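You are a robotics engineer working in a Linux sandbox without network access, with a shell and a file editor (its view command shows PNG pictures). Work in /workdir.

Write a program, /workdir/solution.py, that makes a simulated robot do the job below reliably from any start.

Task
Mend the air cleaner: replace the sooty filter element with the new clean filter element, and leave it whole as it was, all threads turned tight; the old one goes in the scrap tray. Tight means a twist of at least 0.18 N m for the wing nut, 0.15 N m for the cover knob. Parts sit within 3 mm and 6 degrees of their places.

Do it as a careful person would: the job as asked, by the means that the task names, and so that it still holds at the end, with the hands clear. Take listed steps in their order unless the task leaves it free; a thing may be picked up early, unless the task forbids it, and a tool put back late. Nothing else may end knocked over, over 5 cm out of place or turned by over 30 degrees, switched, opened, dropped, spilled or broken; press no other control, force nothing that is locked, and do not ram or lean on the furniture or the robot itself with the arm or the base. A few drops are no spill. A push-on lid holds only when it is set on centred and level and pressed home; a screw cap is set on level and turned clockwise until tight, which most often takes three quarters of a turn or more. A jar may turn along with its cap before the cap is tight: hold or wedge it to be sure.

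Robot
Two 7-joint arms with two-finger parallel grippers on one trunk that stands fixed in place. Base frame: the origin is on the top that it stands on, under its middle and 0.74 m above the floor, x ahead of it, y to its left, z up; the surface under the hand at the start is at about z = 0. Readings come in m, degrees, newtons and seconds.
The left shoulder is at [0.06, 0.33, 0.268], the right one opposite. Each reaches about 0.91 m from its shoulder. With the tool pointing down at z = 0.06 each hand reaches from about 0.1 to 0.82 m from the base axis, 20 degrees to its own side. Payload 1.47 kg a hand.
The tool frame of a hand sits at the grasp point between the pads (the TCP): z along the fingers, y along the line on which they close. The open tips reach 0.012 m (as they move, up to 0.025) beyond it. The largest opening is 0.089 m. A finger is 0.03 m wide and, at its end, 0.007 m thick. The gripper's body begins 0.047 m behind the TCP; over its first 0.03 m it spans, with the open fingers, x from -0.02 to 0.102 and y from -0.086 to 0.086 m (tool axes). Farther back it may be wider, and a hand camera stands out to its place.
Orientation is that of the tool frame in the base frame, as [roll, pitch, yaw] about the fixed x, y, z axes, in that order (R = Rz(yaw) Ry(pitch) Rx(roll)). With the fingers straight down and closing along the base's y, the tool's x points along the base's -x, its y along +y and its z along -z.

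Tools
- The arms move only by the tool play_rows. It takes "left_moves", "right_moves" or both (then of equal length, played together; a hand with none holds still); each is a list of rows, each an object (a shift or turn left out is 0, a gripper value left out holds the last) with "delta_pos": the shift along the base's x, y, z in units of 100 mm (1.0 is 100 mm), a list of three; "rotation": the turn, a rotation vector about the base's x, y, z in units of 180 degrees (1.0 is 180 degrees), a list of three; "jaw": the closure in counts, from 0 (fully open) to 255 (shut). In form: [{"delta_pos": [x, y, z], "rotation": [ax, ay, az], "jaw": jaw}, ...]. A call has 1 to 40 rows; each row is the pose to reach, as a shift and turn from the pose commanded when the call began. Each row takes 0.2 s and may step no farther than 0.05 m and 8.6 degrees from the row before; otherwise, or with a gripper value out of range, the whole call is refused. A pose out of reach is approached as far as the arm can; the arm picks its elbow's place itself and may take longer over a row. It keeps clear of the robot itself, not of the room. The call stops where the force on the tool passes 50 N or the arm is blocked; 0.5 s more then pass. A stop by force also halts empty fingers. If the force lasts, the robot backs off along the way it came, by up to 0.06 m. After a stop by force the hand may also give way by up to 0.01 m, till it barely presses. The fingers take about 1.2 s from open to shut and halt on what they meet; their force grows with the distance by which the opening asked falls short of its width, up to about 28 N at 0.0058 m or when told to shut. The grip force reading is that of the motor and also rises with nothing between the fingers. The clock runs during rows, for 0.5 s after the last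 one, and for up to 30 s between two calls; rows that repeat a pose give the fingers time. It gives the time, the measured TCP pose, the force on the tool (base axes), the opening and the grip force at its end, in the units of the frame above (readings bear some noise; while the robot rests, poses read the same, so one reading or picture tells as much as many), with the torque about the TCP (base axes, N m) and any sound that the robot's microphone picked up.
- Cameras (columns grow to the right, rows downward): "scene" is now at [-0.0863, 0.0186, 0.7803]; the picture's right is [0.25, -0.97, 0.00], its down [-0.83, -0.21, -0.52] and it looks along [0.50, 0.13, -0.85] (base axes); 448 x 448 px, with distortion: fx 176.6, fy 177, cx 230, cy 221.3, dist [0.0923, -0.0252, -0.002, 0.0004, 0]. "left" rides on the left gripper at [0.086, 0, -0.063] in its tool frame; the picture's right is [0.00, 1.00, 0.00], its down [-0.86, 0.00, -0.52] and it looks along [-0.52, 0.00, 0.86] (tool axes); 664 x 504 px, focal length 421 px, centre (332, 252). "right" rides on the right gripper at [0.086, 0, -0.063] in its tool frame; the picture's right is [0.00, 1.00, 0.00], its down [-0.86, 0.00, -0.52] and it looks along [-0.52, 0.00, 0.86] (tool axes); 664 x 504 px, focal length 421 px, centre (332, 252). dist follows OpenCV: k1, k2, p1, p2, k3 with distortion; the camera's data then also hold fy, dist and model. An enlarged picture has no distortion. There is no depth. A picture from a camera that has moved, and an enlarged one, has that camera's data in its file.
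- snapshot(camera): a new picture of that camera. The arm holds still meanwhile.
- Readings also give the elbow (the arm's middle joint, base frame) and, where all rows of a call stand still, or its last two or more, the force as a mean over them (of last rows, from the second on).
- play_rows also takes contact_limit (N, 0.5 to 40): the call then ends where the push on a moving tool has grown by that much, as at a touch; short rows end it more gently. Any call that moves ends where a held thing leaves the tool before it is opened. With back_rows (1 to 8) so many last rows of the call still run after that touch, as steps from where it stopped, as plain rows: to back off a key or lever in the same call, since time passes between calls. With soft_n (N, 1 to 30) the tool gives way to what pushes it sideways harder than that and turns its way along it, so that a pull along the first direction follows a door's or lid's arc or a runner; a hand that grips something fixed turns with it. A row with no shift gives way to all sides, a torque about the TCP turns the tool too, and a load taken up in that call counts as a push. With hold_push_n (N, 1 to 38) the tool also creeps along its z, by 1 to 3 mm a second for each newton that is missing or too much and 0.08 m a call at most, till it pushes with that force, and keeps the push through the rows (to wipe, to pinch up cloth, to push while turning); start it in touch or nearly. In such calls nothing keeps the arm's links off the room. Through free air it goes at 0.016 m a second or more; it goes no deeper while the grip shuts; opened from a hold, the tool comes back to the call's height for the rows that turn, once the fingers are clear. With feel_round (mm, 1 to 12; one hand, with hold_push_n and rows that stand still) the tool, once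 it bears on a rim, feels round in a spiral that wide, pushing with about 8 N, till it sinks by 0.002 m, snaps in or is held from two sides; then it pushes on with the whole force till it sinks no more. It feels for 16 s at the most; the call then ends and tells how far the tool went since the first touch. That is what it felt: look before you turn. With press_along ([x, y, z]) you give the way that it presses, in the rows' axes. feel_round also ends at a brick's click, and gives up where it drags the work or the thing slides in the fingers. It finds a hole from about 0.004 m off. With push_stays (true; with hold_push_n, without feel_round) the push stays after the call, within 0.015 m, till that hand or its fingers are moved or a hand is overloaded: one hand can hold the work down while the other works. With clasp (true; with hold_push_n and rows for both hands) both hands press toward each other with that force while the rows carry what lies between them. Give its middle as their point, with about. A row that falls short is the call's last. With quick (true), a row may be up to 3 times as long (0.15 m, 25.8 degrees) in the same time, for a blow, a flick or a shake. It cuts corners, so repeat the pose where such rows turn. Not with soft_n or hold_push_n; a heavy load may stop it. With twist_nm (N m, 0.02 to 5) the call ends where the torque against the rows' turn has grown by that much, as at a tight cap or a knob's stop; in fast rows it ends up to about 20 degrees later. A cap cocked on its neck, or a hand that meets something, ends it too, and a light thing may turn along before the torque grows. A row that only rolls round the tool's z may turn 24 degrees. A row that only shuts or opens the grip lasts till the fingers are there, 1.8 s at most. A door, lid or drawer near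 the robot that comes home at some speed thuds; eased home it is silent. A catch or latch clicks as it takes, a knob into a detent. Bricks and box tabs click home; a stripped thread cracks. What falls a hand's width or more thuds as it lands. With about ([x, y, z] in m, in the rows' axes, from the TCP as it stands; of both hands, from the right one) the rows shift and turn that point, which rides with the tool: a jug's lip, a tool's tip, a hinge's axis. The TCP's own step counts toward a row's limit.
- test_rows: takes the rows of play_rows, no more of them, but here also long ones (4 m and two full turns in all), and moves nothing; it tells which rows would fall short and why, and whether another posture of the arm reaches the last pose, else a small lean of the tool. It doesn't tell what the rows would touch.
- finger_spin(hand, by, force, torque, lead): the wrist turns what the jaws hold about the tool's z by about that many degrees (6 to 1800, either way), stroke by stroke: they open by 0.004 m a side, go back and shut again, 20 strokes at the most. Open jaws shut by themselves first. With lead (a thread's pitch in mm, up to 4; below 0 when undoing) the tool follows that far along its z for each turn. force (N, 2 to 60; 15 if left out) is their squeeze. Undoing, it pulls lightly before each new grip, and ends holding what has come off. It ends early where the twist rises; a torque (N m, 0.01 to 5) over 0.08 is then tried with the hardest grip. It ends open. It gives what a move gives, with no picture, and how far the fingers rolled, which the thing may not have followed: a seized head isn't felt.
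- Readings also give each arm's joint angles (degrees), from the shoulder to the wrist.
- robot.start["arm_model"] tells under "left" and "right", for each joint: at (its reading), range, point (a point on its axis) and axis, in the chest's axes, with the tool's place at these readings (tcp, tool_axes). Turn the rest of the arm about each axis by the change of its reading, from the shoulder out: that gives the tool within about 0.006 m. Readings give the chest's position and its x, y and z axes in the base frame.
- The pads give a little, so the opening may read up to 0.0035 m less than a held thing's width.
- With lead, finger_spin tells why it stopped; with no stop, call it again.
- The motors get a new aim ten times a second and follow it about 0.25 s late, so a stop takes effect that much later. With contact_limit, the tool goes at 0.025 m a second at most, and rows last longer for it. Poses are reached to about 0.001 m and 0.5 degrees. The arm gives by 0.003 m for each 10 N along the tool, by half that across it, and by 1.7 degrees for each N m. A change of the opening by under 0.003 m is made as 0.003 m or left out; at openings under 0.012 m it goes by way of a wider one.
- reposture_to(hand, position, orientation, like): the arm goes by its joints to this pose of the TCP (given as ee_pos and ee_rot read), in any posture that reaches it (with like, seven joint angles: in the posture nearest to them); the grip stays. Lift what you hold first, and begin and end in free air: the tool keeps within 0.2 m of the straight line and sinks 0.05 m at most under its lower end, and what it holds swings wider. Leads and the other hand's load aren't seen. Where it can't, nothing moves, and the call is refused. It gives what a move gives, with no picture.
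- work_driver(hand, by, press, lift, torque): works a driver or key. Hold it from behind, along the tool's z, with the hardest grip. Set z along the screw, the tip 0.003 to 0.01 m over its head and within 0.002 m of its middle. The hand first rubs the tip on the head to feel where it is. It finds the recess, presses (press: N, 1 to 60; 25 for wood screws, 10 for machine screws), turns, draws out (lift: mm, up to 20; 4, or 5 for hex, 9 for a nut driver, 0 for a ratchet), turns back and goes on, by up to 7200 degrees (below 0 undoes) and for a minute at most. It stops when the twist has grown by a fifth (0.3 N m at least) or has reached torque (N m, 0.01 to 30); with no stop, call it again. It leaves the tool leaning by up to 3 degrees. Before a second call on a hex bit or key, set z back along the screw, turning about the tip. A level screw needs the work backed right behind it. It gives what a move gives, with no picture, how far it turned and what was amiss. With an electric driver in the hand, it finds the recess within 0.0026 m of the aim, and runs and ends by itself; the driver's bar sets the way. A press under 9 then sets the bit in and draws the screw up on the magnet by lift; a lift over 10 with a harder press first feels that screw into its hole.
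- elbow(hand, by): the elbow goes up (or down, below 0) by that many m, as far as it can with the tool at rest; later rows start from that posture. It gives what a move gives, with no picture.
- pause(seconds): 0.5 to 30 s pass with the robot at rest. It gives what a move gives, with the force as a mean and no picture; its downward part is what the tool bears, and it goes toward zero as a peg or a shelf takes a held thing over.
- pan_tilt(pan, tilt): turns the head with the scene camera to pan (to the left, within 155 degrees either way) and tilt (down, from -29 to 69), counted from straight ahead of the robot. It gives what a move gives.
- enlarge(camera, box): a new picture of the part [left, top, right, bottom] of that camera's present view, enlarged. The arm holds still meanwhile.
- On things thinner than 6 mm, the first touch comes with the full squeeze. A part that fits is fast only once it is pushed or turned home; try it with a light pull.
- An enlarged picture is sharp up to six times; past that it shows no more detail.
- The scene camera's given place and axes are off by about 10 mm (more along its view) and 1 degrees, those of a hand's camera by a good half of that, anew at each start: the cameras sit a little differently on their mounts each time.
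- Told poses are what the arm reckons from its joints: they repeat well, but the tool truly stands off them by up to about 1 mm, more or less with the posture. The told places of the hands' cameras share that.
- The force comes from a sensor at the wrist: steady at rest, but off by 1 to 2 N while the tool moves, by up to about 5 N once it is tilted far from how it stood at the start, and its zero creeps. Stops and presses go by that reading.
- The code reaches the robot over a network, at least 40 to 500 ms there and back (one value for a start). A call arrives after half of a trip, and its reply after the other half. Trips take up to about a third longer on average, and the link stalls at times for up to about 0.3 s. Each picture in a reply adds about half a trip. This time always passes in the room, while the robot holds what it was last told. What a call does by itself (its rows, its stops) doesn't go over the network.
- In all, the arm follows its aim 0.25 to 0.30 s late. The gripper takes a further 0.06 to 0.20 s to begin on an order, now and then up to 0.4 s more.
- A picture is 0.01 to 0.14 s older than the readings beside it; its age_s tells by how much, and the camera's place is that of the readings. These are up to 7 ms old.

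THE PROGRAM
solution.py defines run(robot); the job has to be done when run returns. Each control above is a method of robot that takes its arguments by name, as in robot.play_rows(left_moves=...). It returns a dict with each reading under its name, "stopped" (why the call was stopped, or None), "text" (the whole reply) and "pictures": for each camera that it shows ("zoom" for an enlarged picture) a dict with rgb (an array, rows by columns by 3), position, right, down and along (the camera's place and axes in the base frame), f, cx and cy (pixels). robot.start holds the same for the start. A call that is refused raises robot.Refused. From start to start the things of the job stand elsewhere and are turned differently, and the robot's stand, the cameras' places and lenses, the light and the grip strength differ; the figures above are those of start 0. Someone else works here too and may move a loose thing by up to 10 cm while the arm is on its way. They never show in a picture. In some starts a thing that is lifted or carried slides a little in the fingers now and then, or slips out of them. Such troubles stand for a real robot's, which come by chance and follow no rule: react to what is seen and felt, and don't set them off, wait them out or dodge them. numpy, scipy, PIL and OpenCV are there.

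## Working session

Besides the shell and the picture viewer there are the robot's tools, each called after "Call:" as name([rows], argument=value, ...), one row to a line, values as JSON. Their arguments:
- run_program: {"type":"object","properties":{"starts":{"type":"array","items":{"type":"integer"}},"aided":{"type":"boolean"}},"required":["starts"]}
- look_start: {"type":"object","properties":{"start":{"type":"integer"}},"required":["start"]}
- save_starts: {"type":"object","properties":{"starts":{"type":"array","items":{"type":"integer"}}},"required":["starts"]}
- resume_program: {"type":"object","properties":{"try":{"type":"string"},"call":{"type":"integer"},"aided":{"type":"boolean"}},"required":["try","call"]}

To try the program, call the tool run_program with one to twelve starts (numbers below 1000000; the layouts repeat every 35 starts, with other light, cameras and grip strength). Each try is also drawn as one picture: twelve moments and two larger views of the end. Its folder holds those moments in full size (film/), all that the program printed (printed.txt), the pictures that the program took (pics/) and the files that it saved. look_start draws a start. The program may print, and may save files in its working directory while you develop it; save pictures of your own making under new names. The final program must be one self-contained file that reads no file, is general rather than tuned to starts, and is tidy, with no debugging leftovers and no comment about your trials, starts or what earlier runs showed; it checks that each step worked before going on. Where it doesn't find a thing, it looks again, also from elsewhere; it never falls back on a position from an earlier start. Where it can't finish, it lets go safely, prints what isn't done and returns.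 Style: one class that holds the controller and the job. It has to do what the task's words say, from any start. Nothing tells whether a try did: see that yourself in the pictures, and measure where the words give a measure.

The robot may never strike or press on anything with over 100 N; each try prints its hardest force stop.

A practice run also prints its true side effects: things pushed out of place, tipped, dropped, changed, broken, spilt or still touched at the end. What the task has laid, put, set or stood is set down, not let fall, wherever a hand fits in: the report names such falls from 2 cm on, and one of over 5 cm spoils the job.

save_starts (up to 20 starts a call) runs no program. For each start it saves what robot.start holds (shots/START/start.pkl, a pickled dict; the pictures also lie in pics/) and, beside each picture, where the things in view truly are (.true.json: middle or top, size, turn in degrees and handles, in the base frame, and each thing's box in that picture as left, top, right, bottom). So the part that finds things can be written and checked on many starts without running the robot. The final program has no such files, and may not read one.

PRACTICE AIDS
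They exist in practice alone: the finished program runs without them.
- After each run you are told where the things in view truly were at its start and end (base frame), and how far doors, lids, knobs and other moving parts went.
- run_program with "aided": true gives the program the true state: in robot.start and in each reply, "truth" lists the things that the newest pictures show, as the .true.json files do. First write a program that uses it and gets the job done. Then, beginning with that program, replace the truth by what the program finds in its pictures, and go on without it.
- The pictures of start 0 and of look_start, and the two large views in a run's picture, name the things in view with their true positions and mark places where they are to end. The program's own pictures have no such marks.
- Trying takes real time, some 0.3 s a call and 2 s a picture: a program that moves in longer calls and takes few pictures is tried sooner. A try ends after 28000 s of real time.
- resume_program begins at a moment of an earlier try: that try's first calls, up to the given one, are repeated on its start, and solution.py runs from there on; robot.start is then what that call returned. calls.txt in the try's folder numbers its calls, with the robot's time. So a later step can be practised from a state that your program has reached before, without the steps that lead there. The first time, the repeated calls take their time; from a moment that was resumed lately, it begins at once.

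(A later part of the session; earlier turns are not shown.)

```bash
cd /workdir; cat src/30_vision.py src/35_edges.py
```

```text
    # ------------------------------------------------------------------ pictures

    def look(self, hand):
        """Let the arm settle and take a picture with the hand's camera."""
        self.call("pause", seconds=0.5)
        self.aim[hand] = self.tool(hand)
        return self.view_of(hand, self.call("snapshot", camera=hand)["pictures"][hand])

    def view_of(self, hand, picture):
        """A hand's picture with what is needed to interpret it."""
        told, tool, width = np.eye(4), self.tool(hand), self.width(hand)
        told[:3] = np.transpose([picture[key] for key in ("right", "down", "along", "position")])
        lens = self.lenses.setdefault(hand, self.apply(np.linalg.inv(tool), told[:3, 3]))
        told[:3, 3] = self.apply(tool, lens)
        focal = picture["f"], picture.get("fy", picture["f"])
        view = {"hand": hand, "told": told, "tool": tool, "focal": np.array(focal, float),
                "middle": np.array([picture["cx"], picture["cy"]]) - 0.5,
                "dist": picture.get("dist"),
                "rgb": cv2.GaussianBlur(picture["rgb"].astype(np.float32), (0, 0), 0.8),
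                "balls": [], "fingers": [], "held": []}
        for arm in SIDE:
            centres, radii, link = self.balls_now(arm)
            shown = link < (7 if arm == hand else 8)
            view["balls"] += list(zip(centres[shown], radii[shown]))
        reach = self.tip_reach(width)
        for side in (1, -1):
            view["fingers"] += [
                (tool @ self.frame(0, side * (width / 2 + 0.005), reach - 0.03), (0.0155, 0.005, 0.03)),
                (tool @ self.frame(0, side * (width / 2 + 0.022), reach - 0.062), (0.012, 0.02, 0.03))]
        if self.loads[hand]:
            view["held"].append((self.loads[hand][0], tool @ self.loads[hand][1]))
        height, breadth = view["rgb"].shape[:2]
        pixels = np.stack(np.meshgrid(np.arange(1.5, breadth, 4), np.arange(1.5, height, 4)), -1)
        flat = (pixels - view["middle"]) / view["focal"]
        if view["dist"] is not None:
            flat = cv2.undistortPoints(flat.reshape(-1, 1, 2), np.eye(3),
                                       np.array(view["dist"], float)).reshape(flat.shape)
        rays = np.concatenate([flat, np.ones_like(flat[..., :1])], axis=-1)
        view["rays"] = rays / np.linalg.norm(rays, axis=-1, keepdims=True)
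        view["colours"] = self.colour_maps(view)
        return view

    def eye(self, view):
        return view["told"] @ self.mounts.get(view["hand"], np.eye(4))

    def project(self, view, points, eye=None):
        eye = self.eye(view) if eye is None else eye
        local = (points - eye[:3, 3]) @ eye[:3, :3]
        flat = np.clip(local[..., :2] / np.maximum(local[..., 2:], 1e-3), -2.5, 2.5)
        if view["dist"] is not None:
            k1, k2, p1, p2, k3 = view["dist"]
            x, y = flat[..., 0], flat[..., 1]
            square = x * x + y * y
            bent = np.minimum(square, (view["rays"][0, 0, 2] ** -2 - 1) * 1.1)
            gain = 1 + bent * (k1 + bent * (k2 + bent * k3))
            flat = np.stack([x * gain + 2 * p1 * x * y + p2 * (square + 2 * x * x),
                             y * gain + 2 * p2 * x * y + p1 * (square + 2 * y * y)], axis=-1)
        return (flat * view["focal"] + view["middle"]).astype(np.float32)

    def free_range(self, view, ignore=()):
        """How far each ray of a view runs before the robot or a known thing stops it."""
        eye = self.eye(view)
        slack = 0.001 if view["hand"] in self.mounts else 0.008
        rays = view["rays"] @ eye[:3, :3].T
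        depth = np.full(rays.shape[:2], 9.0)
        for centre, radius in view["balls"]:
            along = rays @ (centre - eye[:3, 3])
            miss = np.sum((centre - eye[:3, 3]) ** 2) - along ** 2
            hit = (miss < (radius + slack) ** 2) & (along > 0)
            depth[hit] = np.minimum(depth[hit], along[hit] - radius)
        boxes = [(pose, np.add(half, rounding))
                 for pose, half, rounding in self.room(ignore, view["held"])]
        for pose, half in boxes + view["fingers"]:
            origin = (eye[:3, 3] - pose[:3, 3]) @ pose[:3, :3]
            slopes = 1 / (rays @ pose[:3, :3] + 1e-12)
            span = np.add(half, slack) * np.abs(slopes)
            enter, leave = (-origin * slopes - span).max(-1), (-origin * slopes + span).min(-1)
            hit = (enter < leave) & (leave > 0)
            depth[hit] = np.minimum(depth[hit], enter[hit])
        return depth.astype(np.float32)

    def in_sight(self, view, depth, points, pixels):
        column, row = np.moveaxis(pixels // 4, -1, 0).astype(int)
        inside = (row >= 1) & (row < len(depth) - 1) & (column >= 1) & (column < len(depth[0]) - 1)
        distance = np.linalg.norm(points - self.eye(view)[:3, 3], axis=-1)
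        return inside & (depth[row * inside, column * inside] > distance - 0.004)

    @staticmethod
    def ramp(values, zero, one):
        return np.clip((values - zero) / (one - zero), 0, 1)

    def colour_maps(self, view):
        """How much each pixel looks like each material, judged against the table's wood."""
        logs = np.log(view["rgb"] + 10)
        eye = self.eye(view)
        rays = view["rays"] @ eye[:3, :3].T
        ground = eye[:3, 3] + rays * eye[2, 3] / np.maximum(-rays[..., 2:], 1e-3)
        sample = logs[1::4, 1::4][:rays.shape[0], :rays.shape[1]]
        warm, cool = sample[..., 0] - sample[..., 1], sample[..., 2] - sample[..., 1]
        wooden = (np.abs(warm - 0.18) < 0.16) & (np.abs(cool + 0.42) < 0.16)
        wooden &= (sample[..., 1] > 4.2) & (np.abs(ground[..., 1]) < 0.6)
        wooden &= np.abs(ground[..., 0] - 0.2) < 0.35
        if wooden.sum() > 300:
            self.wood[view["hand"]] = np.median(sample[wooden], axis=0)
        logs -= self.wood.get(view["hand"], np.log([200, 165, 112])).astype(np.float32)
        light, warm, cool = logs.mean(axis=2), logs[..., 0] - logs[..., 1], logs[..., 2] - logs[..., 1]
        ramp, bluish = self.ramp, cool - 0.2 * np.maximum(light, -0.6)
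        red, green = ramp(warm, 0.3, 0.45), ramp(-warm - 0.5 * cool, 0.08, 0.16) * ramp(warm, -0.15, -0.22)
        wood = ramp(np.abs(bluish), 0.15, 0.09) * ramp(np.abs(warm), 0.14, 0.08) * ramp(light, -0.8, -0.6)
        yellow = ramp(bluish, -0.25, -0.45) * (1 - red) * (1 - green)
        dark = np.maximum(ramp(light, -0.55, -0.8) * (1 - red) * (1 - green), yellow)
        pale = ramp(bluish - warm, 0.22, 0.34) * ramp(light, -1.0, -0.7) * (1 - green)
        printed = cv2.morphologyEx(pale, cv2.MORPH_CLOSE, np.ones((41, 41), np.uint8))
        return {"wood": wood, "around": wood, "red": red, "green": green, "base": green,
                "steel": 1 - wood, "dark": dark, "yellow": yellow, "pale": pale, "paper": printed * (1 - wood)}

    # ------------------------------------------------------------------ finding things by colour

    @staticmethod
    def oval(half_length, half_breadth, squareness, count):
        """Evenly spaced points on a rounded rectangle."""
        angles = np.linspace(0, 2 * np.pi, 721)
        points = np.stack([np.cos(angles), np.sin(angles)], axis=1)
        points /= np.sum(np.abs(points) ** squareness, axis=1, keepdims=True) ** (1 / squareness)
        points *= half_length, half_breadth
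        run = np.append(0, np.cumsum(np.linalg.norm(np.diff(points, axis=0), axis=1)))
        marks = (np.arange(count) + 0.5) * run[-1] / count
        return np.stack([np.interp(marks, run, column) for column in points.T], axis=1)

    def layer(self, views, depths, colour, xs, ys, z, hopeful=False):
        """A level slice through the scene: how far the views agree on a colour at each point."""
        points = np.stack([*np.meshgrid(xs, ys), np.full((len(ys), len(xs)), z)], axis=-1)
        total, count, best = (np.zeros(points.shape[:2], np.float32) for _ in range(3))
        for view, depth in zip(views, depths):
            pixels = self.project(view, points)
            seen = self.in_sight(view, depth, points, pixels)
            value = cv2.remap(view["colours"][colour], pixels, None, cv2.INTER_LINEAR) * seen
            total, count, best = total + value, count + seen, np.maximum(best, value)
        if hopeful:
            return np.where(count > 0, best, np.float32(0.45))
        return (total + 0.1) / (count + 0.25)

    def search(self, name, views, area=WORK_AREA, z=0.0, facing=None):
        """The pose in an area at which a standing thing matches the colours best, and its score."""
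        cell = float(np.clip(PARTS[name]["size"][0] / 22, 0.003, 0.008))
        pad = int((PARTS[name]["size"][0] * 0.62 + 0.04) / cell)
        xs, ys = (np.arange(area[k] - pad * cell, area[k + 2] + pad * cell, cell) for k in (0, 1))
        depths = [self.free_range(view, (name,)) for view in views]
        rings = []
        for colour, height, length, breadth, squareness, *shift in PARTS[name]["colours"]:
            hopeful = colour in ("around", "base")
            rings.append((colour == "around", self.oval(length, breadth, squareness, 24) + (0, sum(shift)),
                          self.layer(views, depths, colour, xs, ys, z + height, hopeful)))
        rows, columns = len(ys) - 2 * pad, len(xs) - 2 * pad
        best = (0.0, np.eye(4))
        for yaw in np.arange(0, PARTS[name]["period"], 4 if facing is not None else 6):
            turn, sums, counts = self.frame(yaw=yaw)[:2, :2], np.zeros((2, rows, columns), np.float32), [0, 0]
            for outside, ring, layer in rings:
                for column, row in np.round(ring @ turn.T / cell).astype(int) + pad:
                    sums[int(outside)] += layer[row:row + rows, column:column + columns]
                counts[int(outside)] += len(ring)
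            scores = (sums[0] / counts[0]) ** 2 * (0.4 + 0.6 * sums[1] / counts[1])
            if facing is not None:
                x, y = np.meshgrid(facing[0, 3] - xs[pad:-pad], facing[1, 3] - ys[pad:-pad])
                scores *= -(x * turn[0, 1] + y * turn[1, 1]) > 0.6 * np.hypot(x, y) + 0.02
                scores *= np.hypot(x, y) < 0.42
            row, column = np.unravel_index(scores.argmax(), scores.shape)
            if scores[row, column] > best[0]:
                best = float(scores[row, column]), self.frame(xs[column + pad], ys[row + pad], z, yaw)
        return best[1], best[0]

    # ------------------------------------------------------------------ measuring by edges

    def shape(self, name):
        """A part's edges as pairs of close points, and its solids as stacks of slices."""
        if name not in self.shapes:
            edges, solids = [], []
            for solid in PARTS[name]["solids"]:
                pose, rings = self.frame(*solid.get("at", ())), np.array(solid["rings"])
                hole = solid.get("hole")
                outlines = [*rings, (rings[-1, 0], *hole)] if hole else rings
                for z, length, breadth, squareness in () if "ragged" in solid else outlines:
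                    count = int(np.clip(12 * round((length + breadth) * 120), 24, 96))
                    ring = self.oval(length, breadth, squareness, 8 * count)
                    ring *= 1 + solid.get("lobes", 0) * np.cos(6 * np.arctan2(ring[:, 1:], ring[:, :1]))
                    ring = self.apply(pose, np.insert(ring, 2, z, axis=1))
                    edges.append(ring.reshape(count, 8, 3)[:, 3:5])
                levels = np.linspace(rings[0, 0], rings[-1, 0], 1 + int(np.ceil(np.ptp(rings[:, 0]) / 0.004)))
                slices = [np.interp(levels, rings[:, 0], column) for column in rings.T]
                solids.append((pose, *slices, hole))
            self.shapes[name] = np.concatenate(edges), solids
        return self.shapes[name]

    def hidden(self, points, origin, scene):
        """Which points the parts of a scene hide from an eye at the origin."""
        hidden = np.zeros(len(points), bool)
        for name, pose in scene:
            for own, levels, length, breadth, squareness, hole in self.shape(name)[1]:
                back = np.linalg.inv(pose @ own)
                local = self.apply(back, points)
                ray = self.apply(back, origin) - local
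                share = (levels - local[:, 2:]) / (ray[:, 2:] + 1e-12)
                x, y = (np.abs(local[:, k, None] + share * ray[:, k, None]) for k in (0, 1))
                inside = (share > 0.002) & (share < 1) & (x < length) & (y < breadth)
                inside &= ((x / (length - 2e-4)) ** squareness
                           + (y / (breadth - 2e-4)) ** squareness < 1)
                if hole:
                    inside &= (x / (hole[0] + 2e-4)) ** hole[2] + (y / (hole[1] + 2e-4)) ** hole[2] > 1
                hidden |= inside.any(axis=1)
        return hidden

    def shown_edges(self, view, depth, group, pose, around, most=1000):
        """The edges of a group of parts that a view shows, in the group's frame, and their normals
        in the picture."""
        edges = np.concatenate([self.apply(own, self.shape(name)[0]) for name, own in group])
        edges = edges[::1 + len(edges) // (2 * most)]
        points = self.apply(pose, edges)
        pixels = self.project(view, points)
        shown = self.in_sight(view, depth, points[:, 0], pixels[:, 0])
        scene = [(name, pose @ own) for name, own in group] + list(around)
        shown[shown] = ~self.hidden(points[shown, 0], self.eye(view)[:3, 3], scene)
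        along = pixels[shown, 1] - pixels[shown, 0]
        along /= np.linalg.norm(along, axis=1, keepdims=True) + 1e-9
        return edges[shown].mean(axis=1), along[:, ::-1] * [1, -1]

    @staticmethod
    def slopes(view):
        """How the colour changes along x and along y, as a share of the brightness."""
        if "slopes" not in view:
            scale = 1 / (8 * (view["rgb"].mean(axis=2, keepdims=True) + 40))
            view["slopes"] = [cv2.Sobel(view["rgb"], -1, dx, 1 - dx) for dx in (1, 0)], 8 * scale[..., 0]
        return view["slopes"]

    def grain(self, view, blur):
        """The direction of the edges near each pixel, as a vector at the double angle."""
        if ("grain", blur) not in view:
            (across, down), scale = self.slopes(view)
            xx, yy, xy = (cv2.GaussianBlur((a * b).sum(axis=2) * scale ** 2, (0, 0), blur)
                          for a, b in ((across, across), (down, down), (across, down)))
            view["grain", blur] = np.stack([xx - yy, 2 * xy], -1) / (xx + yy + 0.06)[..., None]
        return view["grain", blur]

    def agreement(self, view, pixels, normals, blur):
        """How well the picture's edges run along the expected ones, summed over the last axis."""
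        double = np.stack([normals[:, 0] ** 2 - normals[:, 1] ** 2, 2 * normals.prod(axis=1)], 1)
        found = cv2.remap(self.grain(view, blur), pixels, None, cv2.INTER_LINEAR)
        return found.reshape(len(pixels), -1) @ double.ravel()

    def edge_offsets(self, view, pixels, normals, reach):
        """How far along each normal the nearest clear edge lies; NaN where there is none."""
        steps = np.arange(-reach - 0.5, reach + 1, 0.5)
        line = (pixels[:, None] + steps[:, None] * normals[:, None]).astype(np.float32)
        (across, down), scale = self.slopes(view)
        across, down, scale = (cv2.remap(image, line, None, cv2.INTER_CUBIC)
                               for image in (across, down, scale))
        cos, sin = normals[:, 0, None, None], normals[:, 1, None, None]
        slope = np.linalg.norm(across * cos + down * sin, axis=2)
        skew = np.linalg.norm(down * cos - across * sin, axis=2)
        before, middle, after = slope[:, :-2], slope[:, 1:-1], slope[:, 2:]
        strength = (slope * scale * (slope > 1.6 * skew))[:, 1:-1] * (middle >= before) * (middle > after)
        merit = np.sqrt(strength) * (strength > 0.15) * np.exp(-(steps[1:-1] / reach) ** 2)
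        rows, best = np.arange(len(pixels)), merit.argmax(axis=1)
        before, middle, after = before[rows, best], middle[rows, best], after[rows, best]
        offsets = steps[1:-1][best] + 0.25 * (after - before) / (2 * middle - before - after + 1e-9)
        return np.where(merit[rows, best] > 0, offsets, np.nan)

    def align(self, views, depths, group, pose, around, reach):
        """The best match on a grid of shifts along x, y and z and turns about z and y."""
        pixel = min(np.linalg.norm(self.eye(view)[:3, 3] - pose[:3, 3]) / view["focal"][0]
                    for view in views)
        turn = np.degrees(2 * pixel / PARTS[group[0][0]]["size"][0])
        reach, best = np.array(reach[:5], float), (-1.0, pose)
        for blur in (2.5, 1.2):
            steps = 1.3 * blur * np.array([pixel, pixel, 1.7 * pixel, 1.3 * turn, 2 * turn])
            counts = np.minimum(np.ceil(reach / steps), 16).astype(int)
            marks = [np.linspace(-far, far, 2 * count + 1) for far, count in zip(reach, counts)]
            shifts = np.array(list(itertools.product(*marks[:3]))) @ pose[:3, :3].T
            pose, best = best[1], (-1.0, best[1])
            for yaw, pitch in itertools.product(*marks[3:]):
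                turned = pose @ self.frame(yaw=yaw, pitch=pitch)
                total, count = np.zeros(len(shifts)), 10
                for view, depth in zip(views, depths):
                    points, normals = self.shown_edges(view, depth, group, turned, around, 120)
                    if len(points):
                        pixels = self.project(view, self.apply(turned, points) + shifts[:, None])
                        total += self.agreement(view, pixels, normals, blur)
                        count += len(points)
                if total.max() / count > best[0]:
                    best = total.max() / count, self.frame(*shifts[total.argmax()]) @ turned
            reach = reach / np.maximum(counts, 1)
        return best[1]

    def refine(self, views, depths, group, pose, around, spread, start):
        """Least squares on the edges: the pose, and the share of its edges that were found."""
        basis = np.diag(spread)[spread > 0]
        numbers = self.numbers_of(np.linalg.inv(pose) @ start)[spread > 0] / spread[spread > 0]
        for reach in (4, 3, 2, 2):
            poses = [pose @ self.frame(*(numbers + step) @ basis)
                     for step in (0, *0.02 * np.eye(len(basis)))]
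            rows, offsets = [np.zeros((0, len(basis)))], [np.zeros(0)]
            for view, depth in zip(views, depths):
                points, normals = self.shown_edges(view, depth, group, poses[0], around)
                if len(points):
                    pixels = self.project(view, np.array([self.apply(p, points) for p in poses]))
                    offsets.append(self.edge_offsets(view, pixels[0], normals, reach))
                    rows.append(np.sum((pixels[1:] - pixels[0]) * normals, axis=2).T / 0.02)
            rows, offsets = np.concatenate(rows), np.concatenate(offsets)
            found = np.isfinite(offsets)
            rows, offsets, step = rows[found], offsets[found], np.zeros(len(basis))
            for _ in range(4):
                errors = offsets - rows @ step
                weighted = rows.T * np.maximum(0, 1 - (errors / reach) ** 2) ** 2 / 4
                step = np.linalg.solve(weighted @ rows + np.eye(len(basis)),
                                       weighted @ offsets - numbers)
            numbers += step
        return pose @ self.frame(*numbers @ basis), np.sum(np.abs(errors) < 1) / (len(found) + 10)

    def measure(self, views, group, pose, reach, around=(), ignore=()):
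        """Fit a rigid group of parts to the edges in some views. reach tells how far the given
        pose may be off along x, y and z and about z, y and x. Returns the pose and its merit."""
        ignore = [*ignore, *(name for name, _ in (*group, *around))]
        depths = [self.free_range(view, ignore) for view in views]
        start = self.align(views, depths, group, pose, around, reach)
        return self.refine(views, depths, group, pose, around, np.array(reach) / 2, start)
```

```bash
cd /workdir; cat src/40_survey.py
```

```text
    # ------------------------------------------------------------------ survey

    @staticmethod
    def mirrored(hand, stations):
        return np.array(stations) * [1, SIDE[hand], 1, SIDE[hand], 1]

    def rest(self, hand):
        """Park an arm at its own side."""
        if hand in self.rests and np.abs(self.posture(hand) - self.rests[hand]).max() < 0.02:
            return
        if self.swing_to(hand, self.mirrored(hand, RESTS), RESTING):
            self.rests[hand] = self.posture(hand)

    def glance_back(self, hand):
        """Turn the wrist alone till the camera looks at the table between the arms."""
        station, posture = self.station(hand), self.posture(hand)
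        yaw = np.degrees(np.arctan2(station[1] / 2, station[0] - 0.1))
        posture[6] = self.wrap(posture[6] - np.radians(yaw - station[3]), 2 * np.pi)
        self.reposture(hand, [*station[:3], yaw, 0], posture)
        return self.look(hand)

    def outlooks(self, stations):
        """Look at the table from these stations with each hand in turn."""
        views = []
        for hand in SIDE:
            self.rest(self.other(hand))
            for station in self.mirrored(hand, stations):
                if self.swing_to(hand, [station]):
                    views.append(self.look(hand))
        return views

    def take_stock(self, views, names):
        """Search the views anew for these things; tell whether all of them were found."""
        self.things.clear()
        for name in names:
            facing = self.things.get("cleaner") if name == "leaflet" else None
            pose, score = self.search(name, views, facing=facing)
            if score > PARTS[name]["score"]:
                self.things[name] = pose
        return len(self.things) == len(names)

    def survey(self):
        """Find what stands on the table. The arms swing only once the tall things are known."""
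        views = [self.view_of(hand, self.robot.start["pictures"][hand]) for hand in SIDE]
        views += [self.glance_back(hand) for hand in SIDE]
        self.take_stock(views, ("cleaner", "leaflet"))
        for hand in sorted(SIDE, key=lambda hand: -SIDE[hand] * self.station(hand)[1]):
            self.rest(hand)
            views.append(self.look(hand))
        for stations in OUTLOOKS:
            views += self.outlooks(stations)
            if self.take_stock(views, ("cleaner", "leaflet", "tray", "new element")):
                break
        for name in ("cleaner", "tray", "new element"):
            if name not in self.things:
                raise RuntimeError(f"the {name} was not found")
        self.bare = self.bare_table(views)

    def find(self, hand, name):
        """Look for a thing that isn't where it was: first round about, then all over the table."""
        last = self.things.pop(name)
        x, y = last[:2, 3]
        views, area = [], (x - 0.2, y - 0.2, x + 0.2, y + 0.2)
        for stage in range(2 + len(OUTLOOKS)):
            if stage < 2:
                views += self.look_from_above(hand, last, 0.26, views)
            elif not self.loads[hand]:
                views += self.outlooks(OUTLOOKS[stage - 2])
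                area = WORK_AREA
            if views:
                pose, score = self.search(name, views, area)
                if score > PARTS[name]["score"]:
                    self.things[name] = pose
                    return
        raise RuntimeError(f"the {name} is not to be found")

    def look_from_above(self, hand, pose, height, earlier, aside=0.0):
        """A view of a place, if the hand can get one, from another side than the earlier ones."""
        options, prices = [], []
        for yaw, back, rise in itertools.product(range(0, 360, 30), (0.03, 0.12), (0, 0.08)):
            x, y, _ = pose[:3, 3] + self.apply(self.frame(yaw=yaw), (back, aside, 0))
            apart = [abs(self.wrap(yaw - self.yaw_of(view["tool"]))) for view in earlier]
            options.append([(x, y, height + rise, yaw, 0)])
            prices.append(30 * (back + rise) + 0.15 * (120 - min([120, *apart])))
        return [] if self.approach(hand, options, prices=prices) is None else [self.look(hand)]

    # ------------------------------------------------------------------ calibration

    def mounted(self):
        """The parts on the cleaner with their poses."""
        return [(name, self.things["cleaner"] @ pose) for name, pose in self.stack.items()]

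    def calibrate(self, hand):
        """Learn how a camera truly sits on its hand, from views of the cleaner from three sides."""
        self.set_jaws(hand, OPEN)
        views = []
        for height, aside in ((0.32, 0.07), (0.32, -0.07), (0.24, 0.0)):
            views += self.look_from_above(hand, self.things["cleaner"], height, views, aside)
        group = [("cleaner", np.eye(4))]
        group += [(name, pose) for name, pose in self.stack.items() if name == "cover"]
        for reach in ((0.025, 0.025, 0.014, 16, 1.5, 1.5), (0.003, 0.003, 0.003, 1, 0.6, 0.6)):
            sightings = []
            for view in views:
                pose, merit = self.measure([view], group, self.things["cleaner"], reach,
                                           self.mounted())
                if merit > 0.4:
                    points, normals = self.shown_edges(view, self.free_range(view, ("cleaner",)),
                                                       group, pose, self.mounted())
                    sightings.append((view, points, normals,
                                      self.project(view, self.apply(pose, points))))
            if len(sightings) < 2:
                raise RuntimeError(f"the {hand} camera gets no clear views of the cleaner")
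            self.fit_mount(hand, sightings)

    def fit_mount(self, hand, sightings):
        """The camera's mount and the cleaner's pose that explain all sightings best."""
        cleaner = self.things["cleaner"]
        spread = np.array([0.008, 0.008, 0.008, 0.7, 0.7, 0.7, 0.03, 0.03, 20])

        def unpack(numbers):
            x, y, yaw = numbers[6:] * spread[6:]
            return self.frame(*numbers[:6] * spread[:6]), cleaner @ self.frame(x, y, 0, yaw)

        def errors(numbers):
            mount, pose = unpack(numbers)
            misses = [(self.project(view, self.apply(pose, points), view["told"] @ mount) - pixels)
                      * normals for view, points, normals, pixels in sightings]
            return np.append(np.concatenate(misses).sum(axis=1) / 2, numbers)

        numbers = least_squares(errors, np.ones(9) / 2, diff_step=0.02).x
        self.mounts[hand], self.things["cleaner"] = unpack(numbers)

    def take_turn(self, hand):
        """Give one arm the room, and have its camera calibrated."""
        self.rest(self.other(hand))
        if hand not in self.mounts:
            self.calibrate(hand)

    # ------------------------------------------------------------------ room on the table

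    @staticmethod
    def grid():
        return [np.arange(WORK_AREA[k], WORK_AREA[k + 2], CELL) for k in (0, 1)]

    def bare_table(self, views):
        """How surely the views show bare wood in each cell; 0.4 where they show nothing."""
        return self.layer(views, [self.free_range(view) for view in views], "wood", *self.grid(), 0)

    def note_table(self, view):
        self.bare = np.clip(self.bare + 1.2 * (self.bare_table([view]) - 0.4), 0, 1)

    def leeway(self, name):
        """For each cell, how much room would be left round a part that is set down there."""
        cells = np.stack([*np.meshgrid(*self.grid()), np.zeros_like(self.bare)], axis=-1)
        bare = cv2.medianBlur(self.bare.astype(np.float32), 3) > 0.6
        room = CELL * (cv2.distanceTransform(bare.astype(np.uint8), cv2.DIST_L2, 5) - 0.5)
        for other, pose in self.things.items():
            length, breadth, _ = PARTS[other]["size"]
            spare = 0.035 if other == "new element" else 0.01
            room = np.minimum(room, self.box_distance(cells, (pose, (length / 2, breadth / 2, 1), spare)))
        return cells, room - PARTS[name]["size"][0] / 2

    def spots(self, hands, name):
        """Free places for a part within easy reach of these hands, with their prices, best first."""
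        cells, leeway = self.leeway(name)
        prices = 12 * np.linalg.norm(cells - self.things["cleaner"][:3, 3], axis=-1)
        prices += 150 * np.maximum(0, 0.045 - leeway)
        prices[leeway < 0.012] = np.inf
        for hand in hands:
            reach = np.linalg.norm(cells[..., :2] - self.arms[hand]["points"][1, :2], axis=-1)
            prices += 60 * np.maximum(0, np.abs(reach - 0.42) - 0.15)
            prices[np.abs(reach - 0.42) > 0.23] = np.inf
        spots = []
        while len(spots) < 24 and np.isfinite(prices.min()):
            best = np.unravel_index(prices.argmin(), prices.shape)
            spots.append((cells[best], prices[best]))
            prices[np.linalg.norm(cells - cells[best], axis=-1) < 0.055] = np.inf
        return spots
```

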